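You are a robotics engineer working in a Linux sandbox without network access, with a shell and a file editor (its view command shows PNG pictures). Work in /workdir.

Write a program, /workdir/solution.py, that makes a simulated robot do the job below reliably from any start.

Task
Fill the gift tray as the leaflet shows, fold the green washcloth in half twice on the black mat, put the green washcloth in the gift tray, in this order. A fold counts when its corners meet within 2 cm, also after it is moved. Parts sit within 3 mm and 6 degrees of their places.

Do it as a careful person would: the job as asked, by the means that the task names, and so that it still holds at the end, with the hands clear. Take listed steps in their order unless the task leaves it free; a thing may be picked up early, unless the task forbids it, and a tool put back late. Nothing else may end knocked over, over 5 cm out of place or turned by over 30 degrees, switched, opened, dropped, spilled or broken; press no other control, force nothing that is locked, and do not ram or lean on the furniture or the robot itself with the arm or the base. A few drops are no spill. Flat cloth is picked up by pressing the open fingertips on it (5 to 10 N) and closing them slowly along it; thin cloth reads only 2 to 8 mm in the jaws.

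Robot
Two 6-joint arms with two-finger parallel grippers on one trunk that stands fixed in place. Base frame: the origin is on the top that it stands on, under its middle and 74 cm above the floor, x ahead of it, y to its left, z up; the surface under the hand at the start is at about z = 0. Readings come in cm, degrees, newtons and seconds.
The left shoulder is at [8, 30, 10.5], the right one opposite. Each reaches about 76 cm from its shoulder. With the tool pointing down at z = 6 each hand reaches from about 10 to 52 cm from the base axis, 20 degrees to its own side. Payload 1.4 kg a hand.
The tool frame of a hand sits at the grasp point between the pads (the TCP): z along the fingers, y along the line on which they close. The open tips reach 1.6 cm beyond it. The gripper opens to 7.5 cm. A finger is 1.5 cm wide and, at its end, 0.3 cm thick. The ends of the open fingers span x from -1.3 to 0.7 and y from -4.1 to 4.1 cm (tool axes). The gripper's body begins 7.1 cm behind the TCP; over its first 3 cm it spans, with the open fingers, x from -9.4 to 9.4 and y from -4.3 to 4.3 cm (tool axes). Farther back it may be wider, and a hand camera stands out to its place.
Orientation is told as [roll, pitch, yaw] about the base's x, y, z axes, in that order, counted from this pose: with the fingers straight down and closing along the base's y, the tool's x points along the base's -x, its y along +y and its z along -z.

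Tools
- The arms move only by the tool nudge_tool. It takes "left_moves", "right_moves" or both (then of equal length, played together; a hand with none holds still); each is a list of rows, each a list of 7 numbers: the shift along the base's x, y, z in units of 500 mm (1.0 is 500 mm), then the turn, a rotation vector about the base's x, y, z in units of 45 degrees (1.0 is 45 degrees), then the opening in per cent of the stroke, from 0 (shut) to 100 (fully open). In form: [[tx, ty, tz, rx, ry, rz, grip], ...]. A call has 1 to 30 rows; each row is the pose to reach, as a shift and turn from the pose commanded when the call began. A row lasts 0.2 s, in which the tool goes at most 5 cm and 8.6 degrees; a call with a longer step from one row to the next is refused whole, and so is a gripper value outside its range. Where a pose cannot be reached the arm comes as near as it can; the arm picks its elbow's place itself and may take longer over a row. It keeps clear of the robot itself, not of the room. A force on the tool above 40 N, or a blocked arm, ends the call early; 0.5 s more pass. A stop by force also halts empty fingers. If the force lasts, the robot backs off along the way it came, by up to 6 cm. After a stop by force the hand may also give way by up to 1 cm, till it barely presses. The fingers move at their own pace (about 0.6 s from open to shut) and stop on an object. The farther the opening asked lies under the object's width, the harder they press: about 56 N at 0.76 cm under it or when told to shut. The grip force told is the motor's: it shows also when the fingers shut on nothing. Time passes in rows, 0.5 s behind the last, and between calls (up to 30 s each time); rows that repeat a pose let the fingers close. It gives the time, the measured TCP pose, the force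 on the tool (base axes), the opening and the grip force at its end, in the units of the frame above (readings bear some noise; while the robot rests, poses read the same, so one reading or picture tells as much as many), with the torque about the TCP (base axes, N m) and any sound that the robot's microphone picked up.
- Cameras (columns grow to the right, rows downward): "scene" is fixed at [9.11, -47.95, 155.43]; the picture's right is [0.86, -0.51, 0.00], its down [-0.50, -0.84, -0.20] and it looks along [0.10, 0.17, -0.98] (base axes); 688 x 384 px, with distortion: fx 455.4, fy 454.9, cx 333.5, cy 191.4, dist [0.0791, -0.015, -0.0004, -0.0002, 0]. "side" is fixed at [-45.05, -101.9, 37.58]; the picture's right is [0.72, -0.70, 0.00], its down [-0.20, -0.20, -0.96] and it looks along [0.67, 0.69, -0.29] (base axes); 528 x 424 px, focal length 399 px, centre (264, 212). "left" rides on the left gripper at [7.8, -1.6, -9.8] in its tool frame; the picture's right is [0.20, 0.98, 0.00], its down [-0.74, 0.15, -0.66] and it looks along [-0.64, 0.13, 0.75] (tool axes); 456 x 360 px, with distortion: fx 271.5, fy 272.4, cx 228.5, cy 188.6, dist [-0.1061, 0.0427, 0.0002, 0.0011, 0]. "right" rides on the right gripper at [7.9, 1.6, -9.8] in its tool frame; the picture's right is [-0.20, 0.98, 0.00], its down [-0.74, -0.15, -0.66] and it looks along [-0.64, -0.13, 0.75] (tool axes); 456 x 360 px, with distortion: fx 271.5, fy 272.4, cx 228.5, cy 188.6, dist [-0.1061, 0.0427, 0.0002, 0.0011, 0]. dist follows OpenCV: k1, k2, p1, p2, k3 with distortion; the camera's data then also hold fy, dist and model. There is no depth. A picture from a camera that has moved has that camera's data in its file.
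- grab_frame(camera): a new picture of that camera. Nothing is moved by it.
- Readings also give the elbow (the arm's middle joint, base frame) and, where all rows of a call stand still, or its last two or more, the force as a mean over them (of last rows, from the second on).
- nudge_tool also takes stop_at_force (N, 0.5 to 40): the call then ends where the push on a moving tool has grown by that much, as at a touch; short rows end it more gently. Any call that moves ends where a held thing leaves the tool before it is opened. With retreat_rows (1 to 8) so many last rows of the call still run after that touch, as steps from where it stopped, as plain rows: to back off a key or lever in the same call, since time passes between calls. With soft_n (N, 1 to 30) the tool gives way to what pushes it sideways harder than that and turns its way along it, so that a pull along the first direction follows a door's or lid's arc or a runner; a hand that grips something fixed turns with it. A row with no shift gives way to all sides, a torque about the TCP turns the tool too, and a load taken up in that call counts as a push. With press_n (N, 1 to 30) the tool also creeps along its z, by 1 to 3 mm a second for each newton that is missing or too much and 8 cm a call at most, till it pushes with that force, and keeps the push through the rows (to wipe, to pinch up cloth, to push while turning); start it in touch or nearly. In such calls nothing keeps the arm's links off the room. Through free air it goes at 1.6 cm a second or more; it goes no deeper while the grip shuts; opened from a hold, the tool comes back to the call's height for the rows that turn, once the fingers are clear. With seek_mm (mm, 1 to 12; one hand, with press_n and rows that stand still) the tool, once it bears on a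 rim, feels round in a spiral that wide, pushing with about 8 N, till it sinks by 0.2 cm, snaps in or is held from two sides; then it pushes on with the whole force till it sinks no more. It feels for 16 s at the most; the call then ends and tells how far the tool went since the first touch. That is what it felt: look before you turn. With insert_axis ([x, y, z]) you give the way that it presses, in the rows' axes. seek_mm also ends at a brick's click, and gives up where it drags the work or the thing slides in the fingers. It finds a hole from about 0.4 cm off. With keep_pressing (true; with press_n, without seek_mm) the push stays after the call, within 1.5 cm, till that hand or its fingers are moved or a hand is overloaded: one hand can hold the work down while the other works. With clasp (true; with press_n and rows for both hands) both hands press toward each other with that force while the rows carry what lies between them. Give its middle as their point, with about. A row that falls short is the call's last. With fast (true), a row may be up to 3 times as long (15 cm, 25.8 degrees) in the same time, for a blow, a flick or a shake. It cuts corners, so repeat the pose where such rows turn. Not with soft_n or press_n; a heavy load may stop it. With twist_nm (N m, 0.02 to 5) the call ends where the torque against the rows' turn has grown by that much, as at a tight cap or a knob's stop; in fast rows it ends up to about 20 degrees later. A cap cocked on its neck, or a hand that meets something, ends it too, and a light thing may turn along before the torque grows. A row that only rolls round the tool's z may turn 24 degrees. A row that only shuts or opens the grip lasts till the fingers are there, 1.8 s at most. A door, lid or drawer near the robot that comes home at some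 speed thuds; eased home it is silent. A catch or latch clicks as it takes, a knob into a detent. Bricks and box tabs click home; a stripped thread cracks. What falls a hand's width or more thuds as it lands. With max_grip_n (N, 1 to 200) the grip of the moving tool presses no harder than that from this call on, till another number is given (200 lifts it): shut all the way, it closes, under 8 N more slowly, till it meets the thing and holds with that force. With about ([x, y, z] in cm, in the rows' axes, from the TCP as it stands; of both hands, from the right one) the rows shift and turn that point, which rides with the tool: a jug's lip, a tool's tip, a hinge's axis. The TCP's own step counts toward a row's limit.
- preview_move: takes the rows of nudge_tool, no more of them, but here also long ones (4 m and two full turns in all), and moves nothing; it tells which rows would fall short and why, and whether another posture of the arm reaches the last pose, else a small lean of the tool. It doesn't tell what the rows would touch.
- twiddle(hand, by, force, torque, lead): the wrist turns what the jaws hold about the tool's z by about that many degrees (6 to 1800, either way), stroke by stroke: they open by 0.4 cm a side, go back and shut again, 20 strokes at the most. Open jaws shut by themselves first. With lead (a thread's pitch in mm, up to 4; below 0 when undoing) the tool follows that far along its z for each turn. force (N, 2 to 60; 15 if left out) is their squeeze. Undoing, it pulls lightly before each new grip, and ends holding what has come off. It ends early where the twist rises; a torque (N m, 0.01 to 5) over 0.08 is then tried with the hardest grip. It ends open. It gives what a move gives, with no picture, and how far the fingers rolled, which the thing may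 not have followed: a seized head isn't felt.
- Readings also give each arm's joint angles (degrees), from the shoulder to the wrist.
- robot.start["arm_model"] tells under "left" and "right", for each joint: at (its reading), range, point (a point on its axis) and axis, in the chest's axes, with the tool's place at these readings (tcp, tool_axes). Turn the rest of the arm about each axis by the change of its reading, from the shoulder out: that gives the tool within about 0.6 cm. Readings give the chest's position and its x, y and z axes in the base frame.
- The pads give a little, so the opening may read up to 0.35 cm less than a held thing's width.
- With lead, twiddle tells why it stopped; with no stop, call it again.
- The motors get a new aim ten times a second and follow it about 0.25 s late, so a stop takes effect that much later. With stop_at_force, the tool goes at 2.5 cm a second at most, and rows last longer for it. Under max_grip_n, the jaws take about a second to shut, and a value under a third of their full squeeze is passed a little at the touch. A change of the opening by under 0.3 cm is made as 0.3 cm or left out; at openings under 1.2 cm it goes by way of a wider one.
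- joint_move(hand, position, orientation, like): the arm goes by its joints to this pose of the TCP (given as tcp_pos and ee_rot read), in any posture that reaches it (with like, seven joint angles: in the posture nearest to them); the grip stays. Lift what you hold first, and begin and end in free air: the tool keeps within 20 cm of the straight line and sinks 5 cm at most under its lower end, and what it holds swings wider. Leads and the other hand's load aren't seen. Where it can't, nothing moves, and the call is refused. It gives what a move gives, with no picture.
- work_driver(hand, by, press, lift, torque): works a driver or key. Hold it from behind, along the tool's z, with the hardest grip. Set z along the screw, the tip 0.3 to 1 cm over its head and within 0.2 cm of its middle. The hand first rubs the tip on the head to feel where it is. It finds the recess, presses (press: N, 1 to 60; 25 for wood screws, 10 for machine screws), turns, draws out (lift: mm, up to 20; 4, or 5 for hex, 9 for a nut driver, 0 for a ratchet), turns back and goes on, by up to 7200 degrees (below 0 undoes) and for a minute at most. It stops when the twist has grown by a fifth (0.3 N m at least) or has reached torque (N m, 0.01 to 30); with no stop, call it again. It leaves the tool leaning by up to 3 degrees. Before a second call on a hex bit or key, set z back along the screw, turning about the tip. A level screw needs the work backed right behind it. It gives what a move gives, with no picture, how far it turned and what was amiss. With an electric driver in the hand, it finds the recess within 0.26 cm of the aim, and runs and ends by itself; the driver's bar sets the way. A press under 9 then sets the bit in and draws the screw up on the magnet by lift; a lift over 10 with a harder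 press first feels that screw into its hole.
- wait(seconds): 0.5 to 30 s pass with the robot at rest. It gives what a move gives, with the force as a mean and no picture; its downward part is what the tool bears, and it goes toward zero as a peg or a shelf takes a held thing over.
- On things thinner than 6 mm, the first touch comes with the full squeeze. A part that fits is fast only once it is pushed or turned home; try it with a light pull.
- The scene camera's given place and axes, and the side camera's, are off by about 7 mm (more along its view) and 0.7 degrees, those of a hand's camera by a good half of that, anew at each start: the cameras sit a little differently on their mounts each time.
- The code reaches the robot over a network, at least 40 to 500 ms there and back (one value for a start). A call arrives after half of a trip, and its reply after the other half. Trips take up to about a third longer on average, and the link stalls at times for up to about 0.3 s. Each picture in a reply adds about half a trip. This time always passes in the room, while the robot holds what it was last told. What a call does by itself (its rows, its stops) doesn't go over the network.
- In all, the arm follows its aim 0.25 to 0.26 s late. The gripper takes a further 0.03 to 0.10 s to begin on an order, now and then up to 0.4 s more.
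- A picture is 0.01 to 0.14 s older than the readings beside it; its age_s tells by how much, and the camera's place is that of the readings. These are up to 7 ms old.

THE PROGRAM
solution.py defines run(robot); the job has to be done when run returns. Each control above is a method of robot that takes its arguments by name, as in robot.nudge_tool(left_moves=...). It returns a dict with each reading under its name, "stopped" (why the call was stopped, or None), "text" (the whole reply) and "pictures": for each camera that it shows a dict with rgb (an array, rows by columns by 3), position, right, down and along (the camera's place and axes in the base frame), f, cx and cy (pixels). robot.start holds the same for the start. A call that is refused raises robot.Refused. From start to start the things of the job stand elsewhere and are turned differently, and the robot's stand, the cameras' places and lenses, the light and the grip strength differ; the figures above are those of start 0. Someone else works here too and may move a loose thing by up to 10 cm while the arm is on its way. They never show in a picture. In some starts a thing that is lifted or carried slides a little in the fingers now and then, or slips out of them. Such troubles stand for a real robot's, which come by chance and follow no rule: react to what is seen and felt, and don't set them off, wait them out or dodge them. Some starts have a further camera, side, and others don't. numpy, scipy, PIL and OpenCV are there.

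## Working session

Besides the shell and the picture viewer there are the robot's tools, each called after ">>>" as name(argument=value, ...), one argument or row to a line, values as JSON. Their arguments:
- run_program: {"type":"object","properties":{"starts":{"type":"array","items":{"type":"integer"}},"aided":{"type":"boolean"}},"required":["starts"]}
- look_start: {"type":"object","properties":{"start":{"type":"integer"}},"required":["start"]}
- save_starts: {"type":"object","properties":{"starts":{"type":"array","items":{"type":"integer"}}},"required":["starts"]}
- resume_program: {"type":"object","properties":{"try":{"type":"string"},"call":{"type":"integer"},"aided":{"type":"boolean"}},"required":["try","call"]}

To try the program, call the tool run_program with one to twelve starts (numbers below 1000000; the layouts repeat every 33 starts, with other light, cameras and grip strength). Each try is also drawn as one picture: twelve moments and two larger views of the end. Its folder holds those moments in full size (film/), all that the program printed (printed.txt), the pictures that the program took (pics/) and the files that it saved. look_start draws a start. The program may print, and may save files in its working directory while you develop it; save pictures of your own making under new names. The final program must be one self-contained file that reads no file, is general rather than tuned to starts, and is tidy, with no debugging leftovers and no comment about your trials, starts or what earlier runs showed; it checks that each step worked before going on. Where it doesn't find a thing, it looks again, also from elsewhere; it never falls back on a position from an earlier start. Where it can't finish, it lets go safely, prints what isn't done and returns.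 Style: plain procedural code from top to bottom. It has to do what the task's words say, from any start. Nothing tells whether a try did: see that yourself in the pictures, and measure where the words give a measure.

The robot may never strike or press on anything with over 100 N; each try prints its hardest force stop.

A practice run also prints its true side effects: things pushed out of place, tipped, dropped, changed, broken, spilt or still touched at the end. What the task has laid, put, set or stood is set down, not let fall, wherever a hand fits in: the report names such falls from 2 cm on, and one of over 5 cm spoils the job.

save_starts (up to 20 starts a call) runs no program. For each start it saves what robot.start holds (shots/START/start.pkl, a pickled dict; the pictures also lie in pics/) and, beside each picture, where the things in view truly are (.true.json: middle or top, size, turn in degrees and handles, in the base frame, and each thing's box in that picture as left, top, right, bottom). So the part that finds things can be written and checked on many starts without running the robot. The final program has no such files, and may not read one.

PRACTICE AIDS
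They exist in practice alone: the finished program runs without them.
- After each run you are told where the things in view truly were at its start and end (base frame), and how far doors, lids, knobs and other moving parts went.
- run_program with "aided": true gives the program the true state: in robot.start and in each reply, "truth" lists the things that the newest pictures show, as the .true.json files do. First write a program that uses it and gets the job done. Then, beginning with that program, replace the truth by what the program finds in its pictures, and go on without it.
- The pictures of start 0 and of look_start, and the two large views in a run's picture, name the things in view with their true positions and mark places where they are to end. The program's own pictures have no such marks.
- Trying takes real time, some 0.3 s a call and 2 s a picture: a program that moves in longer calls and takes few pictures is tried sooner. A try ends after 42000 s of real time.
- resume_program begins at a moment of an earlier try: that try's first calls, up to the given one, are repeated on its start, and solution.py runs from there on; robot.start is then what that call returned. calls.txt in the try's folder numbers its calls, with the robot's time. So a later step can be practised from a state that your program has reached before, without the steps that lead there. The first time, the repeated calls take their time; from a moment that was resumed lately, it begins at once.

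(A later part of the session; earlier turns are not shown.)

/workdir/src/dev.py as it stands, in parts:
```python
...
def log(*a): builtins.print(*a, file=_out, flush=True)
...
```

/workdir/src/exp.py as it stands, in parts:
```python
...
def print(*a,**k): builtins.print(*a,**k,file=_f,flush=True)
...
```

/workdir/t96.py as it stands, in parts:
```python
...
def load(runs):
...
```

>>> run_program(
  starts=[445],
  aided=true,
)

```text
start 445: the program ran to its end; ended at 497 s after 269 calls; force stops 0; side effects: none; picture: runs/047_start445/film.png
truly, at the start (base frame, cm): votive glass middle [9.9, -68.8, 1.8], turned -145.0 degrees; pink votive candle middle [39.4, -61.2, 3.4], turned 155.0 degrees; votive glass middle [59.3, -62.5, 1.8], turned 94.0 degrees; cream votive candle middle [31.2, -67.2, 3.4], turned 0.0 degrees; votive glass middle [35.0, -52.3, 1.8], turned 35.0 degrees; purple votive candle middle [31.7, -60.4, 3.4], turned 140.0 degrees; votive glass middle [60.5, -54.0, 1.8], turned 159.0 degrees; blue votive candle middle [9.9, -42.6, 3.4], turned 119.0 degrees; green washcloth middle [29.9, 1.4, 0.6], its own corners [[14.9, 15.6, 0.6], [15.6, -12.5, 0.6], [44.0, -12.3, 0.6], [43.3, 15.8, 0.6]], 100% lying open; black mat top [29.8, 1.5, 0.3], turned -90.0 degrees; gift tray top [28.8, -28.4, 0.6], turned -90.0 degrees; probe thermometer middle [9.4, -80.0, 0.9], turned 0.0 degrees; jar lid middle [12.2, -88.8, 8.4], turned -150.0 degrees; candle jar middle [12.2, -88.8, 4.5], turned -150.0 degrees; copper tray middle [9.5, -89.5, 0.7], turned -88.0 degrees; plastic beaker middle [4.9, -90.0, 3.5], turned -58.0 degrees
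truly, at the end (base frame, cm): votive glass middle [37.8, -42.2, 3.4], turned -62.0 degrees; pink votive candle middle [19.8, -42.2, 5.5], turned -142.0 degrees; votive glass middle [25.8, -42.3, 3.4], turned 125.0 degrees; cream votive candle middle [25.8, -42.3, 5.5], turned 56.0 degrees; votive glass middle [31.8, -42.3, 3.4], turned 77.0 degrees; purple votive candle middle [31.8, -42.2, 5.5], turned -121.0 degrees; votive glass middle [19.8, -42.3, 3.4], turned 158.0 degrees; blue votive candle middle [37.7, -42.2, 5.5], turned -141.0 degrees; green washcloth middle [28.9, -27.0, 2.0], its own corners [[23.3, -34.3, 3.4], [23.9, -34.4, 0.9], [23.5, -34.6, 1.4], [23.6, -34.9, 2.0]], 26% lying open; black mat top [29.8, 1.5, 0.3], turned -90.0 degrees; gift tray top [28.8, -28.4, 0.6], turned -90.0 degrees; probe thermometer middle [9.4, -80.0, 0.9], turned 0.0 degrees; jar lid middle [12.2, -88.8, 8.4], turned -150.0 degrees; candle jar middle [12.2, -88.8, 4.5], turned -150.0 degrees; copper tray middle [9.5, -89.5, 0.7], turned -88.0 degrees; gift tray middle [28.8, -32.0, 1.4], turned -90.0 degrees
truly, parts that move: unit button slides from 0 (shut) to 1 (open) mm: -0 at the start, -0 to -0 on the way, -0 at the end; hold button slides from 0 (shut) to 1 (open) mm: -0 at the start, -0 to -0 on the way, -0 at the end; power button slides from 0 (shut) to 1 (open) mm: -0 at the start, -0 to -0 on the way, -0 at the end
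Done: the tray is filled and the folded washcloth lies in it.
```

```bash
cd /workdir && grep -n "" runs/047_start445/out.txt | sed -n 95,290p | cut -c1-230
```

```text
95:#69 t=138.0 2r 9s  | r [29.17, -31.4, 3.83] [-0.2, -41.7, -13.7] F[0.1, -0.8, 2.0] g4.9  
96:#70 pic right see_held<bring<set_down
97:  held (array([ 2.47, -0.03,  2.06]), array([-39.4 ,  -0.07, -41.6 ]), 0.82)
98:bring glass miss [-0.07  0.08 -0.05] axis [-0.03 -0.16] reg 1.00 25
99:#71 t=140.8 7r 13s {'press_n': 5, 'insert_axis': [0, 0, -1]} | r [29.92, -31.47, 3.41] [0.1, -43.6, -14.0] F[-0.2, -0.3, 4.3] g4.9  
100:lowered glass depth 0.45 left 0.06
101:#72 t=142.2 2r 5s  | r [29.82, -31.43, 3.23] [-0.2, -43.3, -13.7] F[0.2, -0.9, 2.6] g6.5  
102:#73 t=143.6 3r 3s  | r [26.18, -30.83, 5.71] [-0.7, -42.1, -13.2] F[1.4, -4.9, -4.4] g6.5  
103:#74 pic right shows_at<set_down<park
104:placed glass (array([0.4 , 0.14, 0.27]), array([-0.4 , -0.69]), 0.6)
105:#75 t=147.2 13r 9s  | r [26.19, -30.81, 6.13] [-0.7, -42.2, -13.4] F[0.9, 0.0, -1.0] g6.5  
106:#76 pic right close_in<take<seat
107:close_in glass [ 29.47 -31.46   0.6 ] [ 0.8  -0.04 -0.07] 0.70
108:#77 t=150.9 10r 11s  | r [29.59, -31.49, 4.29] [-0.5, -2.9, -4.0] F[1.6, 1.0, 1.9] g6.5  
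109:#78 t=151.8 1r 3s  | r [29.64, -31.44, 4.05] [-0.5, -2.9, -3.9] F[0.7, 0.2, 0.8] g6.5  
110:#79 t=154.0 3r 10s {'max_grip_n': 30} | r [29.61, -31.37, 3.9] [-0.1, -2.9, -4.0] F[1.3, -0.4, 1.1] g4.86  
111:#80 pic right see_held<take<seat
112:  held (array([ 0.55, -0.04,  3.26]), array([ -5.53,   0.27, -57.03]), 0.98)
113:took glass True
114:#81 t=158.1 12r 18s  | r [26.06, -42.1, 8.36] [0.4, -3.3, -0.8] F[-0.4, -0.1, 1.0] g4.86  
115:#82 pic right see_held<bring<set_down
116:  held (array([ 0.55, -0.06,  3.24]), array([ -5.34,   0.33, -57.05]), 0.85)
117:bring glass miss [-0.02 -0.04  1.76] axis [0.09 0.48] reg 0.95 83
118:#83 t=160.0 2r 8s  | r [26.09, -41.99, 6.51] [1.2, -3.4, -0.7] F[4.0, -1.3, 2.2] g4.86  
119:#84 pic right see_held<bring<set_down
120:  held (array([ 0.56, -0.05,  3.28]), array([ -5.67,   0.18, -57.02]), 0.87)
121:bring glass miss [ 0.02  0.14 -0.16] axis [ 0.36 -0.54] reg 0.93 74
122:#85 t=161.7 1r 7s  | r [25.98, -42.03, 6.39] [1.2, -3.4, -1.1] F[5.0, -0.9, 1.4] g4.86  
123:#86 pic right see_held<bring<set_down
124:  held (array([ 0.54, -0.05,  3.38]), array([ -6.09,   0.12, -56.98]), 0.85)
125:bring glass miss [-0.01  0.11 -0.31] axis [ 0.59 -0.48] reg 1.00 72
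126:#87 t=165.2 10r 16s {'press_n': 5, 'insert_axis': [0, 0, -1]} | r [26.05, -42.07, 4.99] [0.8, -4.0, -1.0] F[0.9, -1.1, 5.8] g4.86  
127:lowered glass depth 1.39 left 0.00
128:#88 t=167.5 2r 10s  | r [26.04, -41.99, 4.99] [0.9, -3.9, -0.9] F[-0.3, -0.2, 0.0] g6.46  
129:#89 t=168.8 3r 6s  | r [25.49, -42.13, 8.74] [1.0, -3.6, -0.9] F[0.1, 3.0, -4.5] g6.46  
130:#90 pic right shows_at<set_down<seat
131:placed glass (array([-0.03,  0.07,  0.05]), array([0.82, 0.14]), 0.84)
132:#91 t=176.4 23r 26s  | r [58.99, -53.86, 7.17] [0.4, -36.0, -9.7] F[0.4, -0.2, 1.8] g6.46  
133:#92 pic right close_in<take<seat
134:close_in glass [ 61.88 -54.5    0.  ] [-0.36  0.29  0.21] 0.82
135:#93 t=179.9 7r 11s  | r [60.77, -53.62, 2.64] [1.3, -34.5, -10.0] F[-14.1, 7.0, -3.0] g6.46  
136:#94 t=181.0 1r 5s  | r [61.08, -53.9, 2.89] [0.6, -34.9, -9.6] F[11.4, -4.8, 1.3] g6.46  
137:#95 t=182.0 1r 3s  | r [61.18, -53.57, 2.86] [0.6, -34.8, -9.3] F[2.0, -1.5, 0.4] g6.46  
138:#96 t=183.0 1r 4s  | r [61.1, -53.61, 2.86] [0.5, -34.8, -9.3] F[0.3, -0.4, -1.0] g6.46  
139:#97 t=185.2 3r 8s {'max_grip_n': 30} | r [61.05, -53.59, 2.9] [0.5, -34.9, -9.3] F[3.2, -0.7, 0.8] g4.85  
140:#98 pic right see_held<take<seat
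141:  held (array([ 1.96, -0.03,  2.26]), array([-34.69,   0.18, -45.61]), 0.7)
142:took glass True
143:#99 t=192.3 27r 29s  | r [28.98, -31.43, 5.39] [-0.1, -35.2, -14.1] F[0.5, 0.0, 3.0] g4.85  
144:#100 pic right see_held<bring<set_down
145:  held (array([ 1.96, -0.03,  2.25]), array([-35.29,   0.06, -45.14]), 0.71)
146:bring glass miss [-0.03  0.04  1.63] axis [ 0.93 -0.32] reg 1.00 18
147:#101 t=194.2 2r 8s  | r [28.92, -31.56, 3.86] [-0.1, -36.0, -14.0] F[0.1, 2.1, 4.0] g4.85  
148:#102 pic right see_held<bring<set_down
149:  held (array([ 1.96, -0.02,  2.24]), array([-35.23,  -0.02, -45.19]), 0.8)
150:bring glass miss [ 0.01 -0.04  0.09] axis [-0.  -0.2] reg 0.94 16
151:#103 t=197.1 7r 16s {'press_n': 5, 'insert_axis': [0, 0, -1]} | r [29.37, -31.65, 3.27] [-0.1, -37.4, -14.1] F[0.0, 0.8, 7.9] g4.85  
152:lowered glass depth 0.59 left 0.02
153:#104 t=198.5 2r 6s  | r [29.3, -31.6, 2.98] [-0.2, -37.3, -13.8] F[-1.9, -1.2, 3.0] g6.55  
154:#105 t=199.9 3r 4s  | r [26.42, -31.06, 5.99] [-0.4, -36.6, -13.6] F[0.1, -0.2, -3.1] g6.55  
155:#106 pic right shows_at<set_down<park
156:placed glass (array([ 0.36, -0.11,  0.08]), array([1.56, 0.16]), 0.72)
157:#107 t=204.3 9r 12s  | r [28.3, -31.4, 8.64] [-0.4, -3.2, -4.4] F[-1.9, 0.3, -1.2] g6.55  
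158:#108 pic right close_in<take<seat
159:close_in glass [ 29.4  -31.49   0.6 ] [ 0.3  -0.1  -0.02] 0.96
160:#109 t=207.3 5r 8s  | r [29.05, -31.58, 4.29] [-0.3, -3.1, -3.9] F[-1.2, 0.5, 1.2] g6.55  
161:#110 t=208.3 1r 4s  | r [29.08, -31.46, 4.0] [-0.3, -3.1, -3.7] F[5.2, -1.2, 2.5] g6.55  
162:#111 t=210.3 3r 8s {'max_grip_n': 30} | r [28.99, -31.48, 3.8] [-0.3, -2.8, -4.2] F[0.1, -0.1, 0.1] g4.93  
163:#112 pic right see_held<take<seat
164:  held (array([ 0.25, -0.02,  3.12]), array([ -5.36,   0.02, -57.05]), 0.96)
165:took glass True
166:#113 t=214.6 13r 18s  | r [19.78, -42.07, 8.17] [0.5, -3.3, -0.9] F[0.5, 0.2, -0.4] g4.93  
167:#114 pic right see_held<bring<set_down
168:  held (array([ 0.27, -0.02,  3.07]), array([ -5.06,  -0.05, -57.08]), 0.88)
169:bring glass miss [-0.07 -0.03  1.7 ] axis [-0.23  0.18] reg 0.95 88
170:#115 t=216.5 2r 8s  | r [19.87, -42.1, 6.46] [0.5, -3.3, -0.9] F[-2.7, 1.9, -1.4] g4.93  
171:#116 pic right see_held<bring<set_down
172:  held (array([ 0.29, -0.02,  3.08]), array([ -5.33,  -0.17, -57.05]), 0.84)
173:bring glass miss [-0.02 -0.09 -0.02] axis [-0.02 -0.12] reg 0.98 86
174:#117 t=220.2 11r 17s {'press_n': 5, 'insert_axis': [0, 0, -1]} | r [19.93, -42.13, 4.85] [0.5, -3.4, -0.9] F[1.0, -1.1, 6.9] g4.93  
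175:lowered glass depth 1.68 left 0.07
176:#118 t=222.0 2r 8s  | r [19.88, -42.13, 4.88] [0.4, -3.4, -1.0] F[0.5, 0.5, 0.6] g6.53  
177:#119 t=223.4 3r 4s  | r [19.48, -41.98, 8.35] [1.1, -2.9, -1.0] F[0.4, 0.4, -3.3] g6.53  
178:#120 pic right shows_at<set_down<seat
179:placed glass (array([-0.14, -0.02,  0.03]), array([1.25, 0.25]), 0.79)
180:#121 t=230.9 23r 26s  | r [10.65, -41.45, 10.09] [-1.7, -3.9, -100.3] F[-0.5, -1.2, 1.7] g5.63  
181:#122 pic right close_in<take<seat
182:close_in blue [ 10.5  -42.38   0.  ] [-0.05 -0.45 -0.09] 1.00
183:#123 t=233.7 6r 8s  | r [10.29, -42.12, 6.88] [-1.2, -4.3, -100.5] F[1.2, -0.2, 2.0] g5.63  
184:#124 t=234.7 1r 4s  | r [10.3, -42.13, 6.7] [-1.2, -4.2, -100.5] F[0.8, 0.1, 0.8] g5.63  
185:#125 t=235.7 1r 4s  | r [10.28, -42.14, 6.6] [-1.2, -4.2, -100.5] F[1.3, 0.1, 0.9] g5.63  
186:#126 t=236.7 1r 3s  | r [10.28, -42.13, 6.6] [-1.2, -4.2, -100.5] F[0.7, 0.8, 1.3] g5.63  
187:#127 t=238.9 3r 9s {'max_grip_n': 30} | r [10.28, -42.12, 6.6] [-1.2, -4.3, -100.5] F[0.5, 0.5, 1.4] g4.04  
188:#128 pic right see_held<take<seat
189:  held (array([ 0.5 , -0.04,  6.47]), array([ -3.93,   0.3 , -57.16]), 1.0)
190:took blue True
191:#129 t=245.5 25r 26s  | r [38.08, -42.33, 13.38] [0.0, -1.8, -1.2] F[0.3, 0.0, 1.3] g4.04  
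192:#130 pic right see_held<bring<set_down
193:  held (array([ 0.56, -0.04,  6.42]), array([ -4.34,   0.31, -57.13]), 0.99)
194:bring blue miss [ 0.06 -0.31  1.31] axis [0.6  0.54] reg 1.00 51
195:#131 t=247.4 2r 7s  | r [37.85, -42.24, 11.84] [0.8, -1.7, -0.9] F[9.6, -2.8, 2.9] g4.04  
196:#132 pic right see_held<bring<set_down
197:  held (array([ 0.57, -0.05,  6.39]), array([ -4.25,   0.49, -57.14]), 1.0)
198:bring blue miss [-0.16 -0.04 -0.24] axis [ 0.66 -0.03] reg 1.00 53
199:#133 t=249.1 1r 6s  | r [37.94, -42.02, 12.0] [0.8, -2.3, -0.7] F[6.8, -3.5, 2.0] g4.04  
200:#134 pic right see_held<bring<set_down
201:  held (array([ 0.57, -0.06,  6.39]), array([ -4.2 ,   0.58, -57.14]), 0.99)
202:bring blue miss [-0.08  0.01 -0.08] axis [0.04 0.06] reg 1.00 53
203:#135 t=253.8 16r 24s {'press_n': 5, 'insert_axis': [0, 0, -1]} | r [37.83, -42.08, 8.56] [0.8, -2.7, -0.8] F[5.9, -2.7, 5.1] g4.04  
204:lowered blue depth 3.37 left -0.06
205:#136 t=256.0 2r 10s  | r [37.82, -42.08, 8.59] [0.7, -2.7, -0.8] F[-0.3, 0.4, 1.4] g5.64  
206:#137 t=257.4 3r 4s  | r [37.56, -42.07, 12.17] [0.9, -2.7, -0.7] F[-0.9, 0.5, -2.8] g5.64  
207:#138 pic right shows_at<set_down<seat
208:placed blue (array([-0.19,  0.1 ,  0.04]), array([0.11, 0.01]), 1.0)
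209:#139 t=263.8 18r 17s  | r [32.14, -59.41, 9.66] [-1.7, -7.5, -79.2] F[1.9, -2.1, 0.9] g5.64  
210:#140 pic right close_in<take<seat
211:close_in purple [ 32.5  -60.75   0.  ] [-0.26 -0.07  0.08] 1.00
212:#141 t=267.4 5r 8s  | r [32.02, -60.2, 5.85] [-1.1, -8.7, -79.8] F[0.2, 0.0, 1.1] g5.64  
213:#142 t=268.4 1r 4s  | r [31.9, -60.28, 5.04] [-1.5, -7.6, -79.8] F[-0.2, 1.5, -0.2] g5.64  
214:#143 t=270.6 3r 9s {'max_grip_n': 30} | r [31.9, -60.33, 5.02] [-1.6, -7.7, -79.5] F[0.5, 0.4, 0.1] g4.04  
215:#144 pic right see_held<take<seat
216:  held (array([ 0.84, -0.01,  4.82]), array([ -7.72,   0.03, -56.78]), 1.0)
217:took purple True
218:#145 t=276.7 23r 21s  | r [31.9, -42.29, 11.88] [1.2, -5.5, 18.5] F[1.5, -0.3, -0.3] g4.04  
219:#146 pic right see_held<bring<set_down
220:  held (array([ 0.9 , -0.02,  4.74]), array([ -7.46,   0.05, -56.81]), 1.0)
221:bring purple miss [-0.21 -0.32  1.45] axis [ 0.18 -0.09] reg 0.88 69
222:#147 t=278.8 2r 8s  | r [32.2, -41.99, 10.42] [1.0, -5.8, 19.6] F[-2.8, 1.3, -1.9] g4.04  
223:#148 pic right see_held<bring<set_down
224:  held (array([ 0.9 , -0.02,  4.74]), array([ -7.02,   0.06, -56.87]), 0.97)
225:bring purple miss [0.12 0.06 0.06] axis [-0.61 -0.14] reg 0.91 69
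226:#149 t=280.5 1r 6s  | r [32.14, -41.9, 10.21] [1.2, -5.1, 19.2] F[-3.0, 1.1, -2.4] g4.04  
227:#150 pic right see_held<bring<set_down
228:  held (array([ 0.9 , -0.01,  4.72]), array([ -6.7 ,  -0.04, -56.91]), 1.0)
229:bring purple miss [ 0.02  0.11 -0.14] axis [-0.21 -0.39] reg 0.91 67
230:#151 t=285.1 16r 22s {'press_n': 5, 'insert_axis': [0, 0, -1]} | r [32.16, -41.95, 6.97] [1.1, -5.3, 19.1] F[4.2, -1.2, 6.5] g4.04  
231:lowered purple depth 3.31 left 0.07
232:#152 t=286.8 2r 6s  | r [32.1, -41.93, 7.0] [1.2, -5.2, 19.0] F[-0.8, 0.1, 0.3] g5.64  
233:#153 t=288.2 3r 3s  | r [31.69, -42.12, 10.53] [1.4, -4.9, 19.0] F[-0.3, 1.5, -3.7] g5.64  
234:#154 pic right shows_at<set_down<seat
235:placed purple (array([-0.17,  0.06,  0.1 ]), array([0.21, 0.27]), 0.92)
236:#155 t=294.5 18r 11s  | r [31.26, -67.21, 9.92] [-1.0, -7.6, -56.2] F[-0.9, 1.7, -0.8] g5.64  
237:#156 pic right close_in<take<seat
238:close_in cream [ 31.69 -68.44   0.  ] [0.03 0.89 0.22] 1.00
239:#157 t=297.5 6r 6s  | r [31.45, -67.03, 5.59] [-0.8, -7.4, -56.5] F[-0.1, -0.2, 1.7] g5.64  
240:#158 t=298.5 1r 2s  | r [31.37, -66.79, 5.05] [-0.6, -6.8, -57.0] F[-5.1, 6.2, -1.6] g5.64  
241:#159 t=299.4 1r 2s  | r [31.46, -66.87, 5.26] [-0.7, -7.1, -56.8] F[-1.9, 2.6, -0.9] g5.64  
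242:#160 t=301.6 3r 6s {'max_grip_n': 30} | r [31.54, -66.89, 5.36] [-0.7, -7.2, -56.7] F[-0.3, -0.2, 0.5] g4.02  
243:#161 pic right see_held<take<seat
244:  held (array([ 0.84, -0.03,  5.03]), array([ -8.06,   0.22, -56.73]), 1.0)
245:took cream True
246:#162 t=307.0 19r 16s  | r [25.93, -42.06, 12.32] [0.9, -6.1, -1.2] F[0.4, -0.7, -1.0] g4.02  
247:#163 pic right see_held<bring<set_down
248:  held (array([ 0.88, -0.04,  4.96]), array([ -8.09,   0.26, -56.72]), 1.0)
249:bring cream miss [-0.13 -0.02  1.68] axis [ 0.07 -0.09] reg 1.00 57
250:#164 t=308.8 2r 4s  | r [26.08, -42.07, 10.54] [0.7, -6.3, -0.8] F[1.3, -1.3, 0.2] g4.02  
251:#165 pic right see_held<bring<set_down
252:  held (array([ 0.89, -0.04,  4.96]), array([ -7.78,   0.31, -56.77]), 0.97)
253:bring cream miss [ 0.02 -0.04 -0.08] axis [-0.42  0.08] reg 1.00 54
254:#166 t=313.5 16r 16s {'press_n': 5, 'insert_axis': [0, 0, -1]} | r [26.07, -42.04, 7.17] [0.6, -6.6, -0.8] F[0.3, -1.3, 5.8] g4.02  
255:lowered cream depth 3.37 left 0.00
256:#167 t=315.4 2r 7s  | r [25.98, -41.99, 7.21] [0.7, -6.4, -0.9] F[-0.8, 0.2, -0.8] g5.62  
257:#168 t=316.8 3r 3s  | r [25.6, -41.9, 10.75] [0.8, -6.1, -0.9] F[-0.8, 1.4, -1.4] g5.62  
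258:#169 pic right shows_at<set_down<seat
259:placed cream (array([-0.25,  0.1 ,  0.17]), array([ 0.47, -0.12]), 0.98)
260:#170 t=322.8 16r 11s  | r [39.3, -60.75, 9.35] [-0.5, -11.0, -42.9] F[-2.7, 1.4, -0.1] g5.62  
261:#171 pic right close_in<take<seat
262:close_in pink [ 40.25 -61.8    0.  ] [-0.23  0.23  0.14] 1.00
263:#172 t=325.4 5r 6s  | r [39.57, -60.92, 5.81] [-0.5, -11.8, -43.1] F[0.3, -0.2, 1.5] g5.62  
264:#173 t=326.5 1r 2s  | r [39.71, -60.91, 5.13] [-0.4, -11.5, -43.4] F[1.3, -1.4, 1.7] g5.62  
265:#174 t=328.4 3r 7s {'max_grip_n': 30} | r [39.66, -60.94, 4.92] [-0.5, -11.1, -43.5] F[2.0, -1.5, 1.2] g4.06  
266:#175 pic right see_held<take<seat
267:  held (array([ 1.07, -0.04,  4.72]), array([-11.9 ,   0.25, -56.05]), 1.0)
268:took pink True
269:#176 t=334.6 23r 23s  | r [19.92, -41.97, 11.91] [1.6, -9.8, 18.4] F[0.6, -1.0, 0.1] g4.06  
270:#177 pic right see_held<bring<set_down
271:  held (array([ 1.13, -0.04,  4.62]), array([-11.87,   0.26, -56.06]), 1.0)
272:bring pink miss [-0.17 -0.13  1.66] axis [ 0.7  -0.09] reg 0.83 129
273:#178 t=336.4 2r 4s  | r [20.02, -41.91, 10.17] [1.6, -10.3, 18.7] F[1.8, -3.7, 2.5] g4.06  
274:#179 pic right see_held<bring<set_down
275:  held (array([ 1.14, -0.04,  4.63]), array([-11.67,   0.23, -56.1 ]), 0.95)
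276:bring pink miss [-0.1  -0.05 -0.1 ] axis [-0.01 -0.19] reg 0.84 134
277:#180 t=341.2 16r 16s {'press_n': 5, 'insert_axis': [0, 0, -1]} | r [20.01, -41.87, 6.9] [1.4, -10.7, 18.9] F[0.6, -1.1, 7.0] g4.06  
278:lowered pink depth 3.35 left 0.08
279:#181 t=342.2 1r 5s  | r [20.01, -41.86, 6.92] [1.4, -10.7, 18.9] F[-2.4, -0.4, 1.4] g4.06  
280:eased off
281:#182 t=343.6 2r 5s  | r [19.99, -41.87, 6.92] [1.4, -10.7, 18.9] F[0.3, -0.4, 1.8] g5.65  
282:#183 t=344.9 3r 3s  | r [19.11, -42.28, 10.94] [1.4, -10.4, 18.8] F[-0.6, 2.7, -4.0] g5.65  
283:#184 pic right shows_at<set_down<seat
284:placed pink (array([-0.27, -0.02,  0.26]), array([0.28, 0.02]), 0.93)
285:#185 t=348.3 9r 6s  | r [29.42, -29.99, 13.97] [0.1, -8.6, -0.2] F[-1.7, 0.7, -0.7] g5.65  
286:#186 t=351.5 12r 7s  | l [17.05, 15.75, 12.09] [0.0, -0.2, -52.4] F[1.0, 0.5, 1.2] g7.5  
287:#187 pic left look_from<look_down_on<find_corner
288:#188 t=355.1 10r 6s  | l [41.89, 16.31, 12.24] [-1.1, -2.5, -22.9] F[-3.7, 0.4, -2.4] g7.5  
289:#189 pic left look_from<look_down_on<find_corner
290:#190 t=358.2 8r 6s  | l [29.49, 30.08, 13.75] [-0.1, -9.8, -2.6] F[0.6, -1.0, 0.6] g7.5  
```

```bash
cd /workdir && python3 - <<'E'
import pickle, numpy as np
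np.set_printoptions(precision=2,suppress=True,linewidth=200)
L=pickle.load(open('runs/047_start445/log.pkl','rb'))
for e in L:
    if e['kind']=='move' and e['n'] in (73,75,77,107):
        r=np.array(e['args']['right_moves']); print(e['n'], e['r']['right_tcp_pos'], e['r']['right_ee_rot'], e['r']['right_joint angles'], e['r']['stopped'], e['extra'])
        print(r*[50,50,50,45,45,45,1])
E
```

```text
73 [26.18, -30.83, 5.71] [-0.7, -42.1, -13.2] [5.4, -47.1, 0.0, 155.1, 31.7, 103.1, 14.1] None 
[[-1.03  0.22  1.07 -0.04 -0.01  0.   86.67]
 [-2.05  0.44  2.13 -0.07 -0.02  0.   86.67]
 [-3.08  0.66  3.2  -0.1  -0.04  0.01 86.67]]
75 [26.19, -30.81, 6.13] [-0.7, -42.2, -13.4] [5.5, -47.2, 0.0, 154.1, 32.6, 103.2, 14.2] None 
[[ 0.01 -0.01  2.1   0.    0.   -0.   86.67]
 [ 0.02 -0.01  4.5   0.    0.   -0.   86.67]
 [ 0.02 -0.01  4.5   0.    0.   -0.   86.67]
 [-0.01 -0.08  4.55 -0.22  5.37  1.26 86.67]
 [ 0.01 -0.16  4.61 -0.08 11.36  2.65 86.67]
 [ 0.1  -0.23  4.67  0.38 16.62  3.88 86.67]
 [ 0.34 -0.31  4.74  1.29 22.47  5.24 86.67]
 [ 0.78 -0.4   4.8   2.6  28.2   6.57 86.67]
 [ 1.36 -0.5   4.86  4.09 33.18  7.71 86.67]
 [ 2.29 -0.63  4.93  6.15 38.64  8.96 86.67]
 [ 2.29 -0.63  4.93  6.15 38.64  8.96 86.67]
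 [ 2.28 -0.62  2.82  6.15 38.64  8.96 86.67]
 [ 2.28 -0.62  2.82  6.15 38.64  8.96 86.67]]
77 [29.59, -31.49, 4.29] [-0.5, -2.9, -4.0] [-3.4, 2.2, 0.0, 120.9, 54.0, 90.5, 0.6] None 
[[ 0.51 -0.1   0.24  1.06  6.48  1.55 86.67]
 [ 1.03 -0.21  0.48  2.12 12.95  3.1  86.67]
 [ 1.54 -0.31  0.73  3.18 19.43  4.66 86.67]
 [ 2.05 -0.42  0.97  4.23 25.91  6.21 86.67]
 [ 2.57 -0.52  1.21  5.29 32.39  7.76 86.67]
 [ 3.08 -0.62  1.45  6.35 38.86  9.31 86.67]
 [ 3.08 -0.62  1.45  6.35 38.86  9.31 86.67]
 [ 3.17 -0.62  0.25  6.35 38.86  9.31 86.67]
 [ 3.27 -0.62 -0.94  6.35 38.86  9.31 86.67]
 [ 3.36 -0.62 -2.14  6.35 38.86  9.31 86.67]]
107 [28.3, -31.4, 8.64] [-0.4, -3.2, -4.4] [-3.4, -3.3, 0.0, 116.2, 63.9, 90.5, 1.0] None 
[[ 0.01 -0.01  1.5   0.    0.   -0.   86.67]
 [ 0.01 -0.01  1.5   0.    0.   -0.   86.67]
 [-0.01 -0.06  1.67  0.03  5.73  1.61 86.67]
 [ 0.03 -0.11  1.84  0.41 11.4   3.2  86.67]
 [ 0.19 -0.16  2.02  1.13 16.99  4.78 86.67]
 [ 0.54 -0.23  2.19  2.19 22.5   6.32 86.67]
 [ 1.12 -0.31  2.37  3.59 27.9   7.83 86.67]
 [ 2.   -0.41  2.54  5.31 33.17  9.3  86.67]
 [ 2.   -0.41  2.54  5.31 33.17  9.3  86.67]]
```

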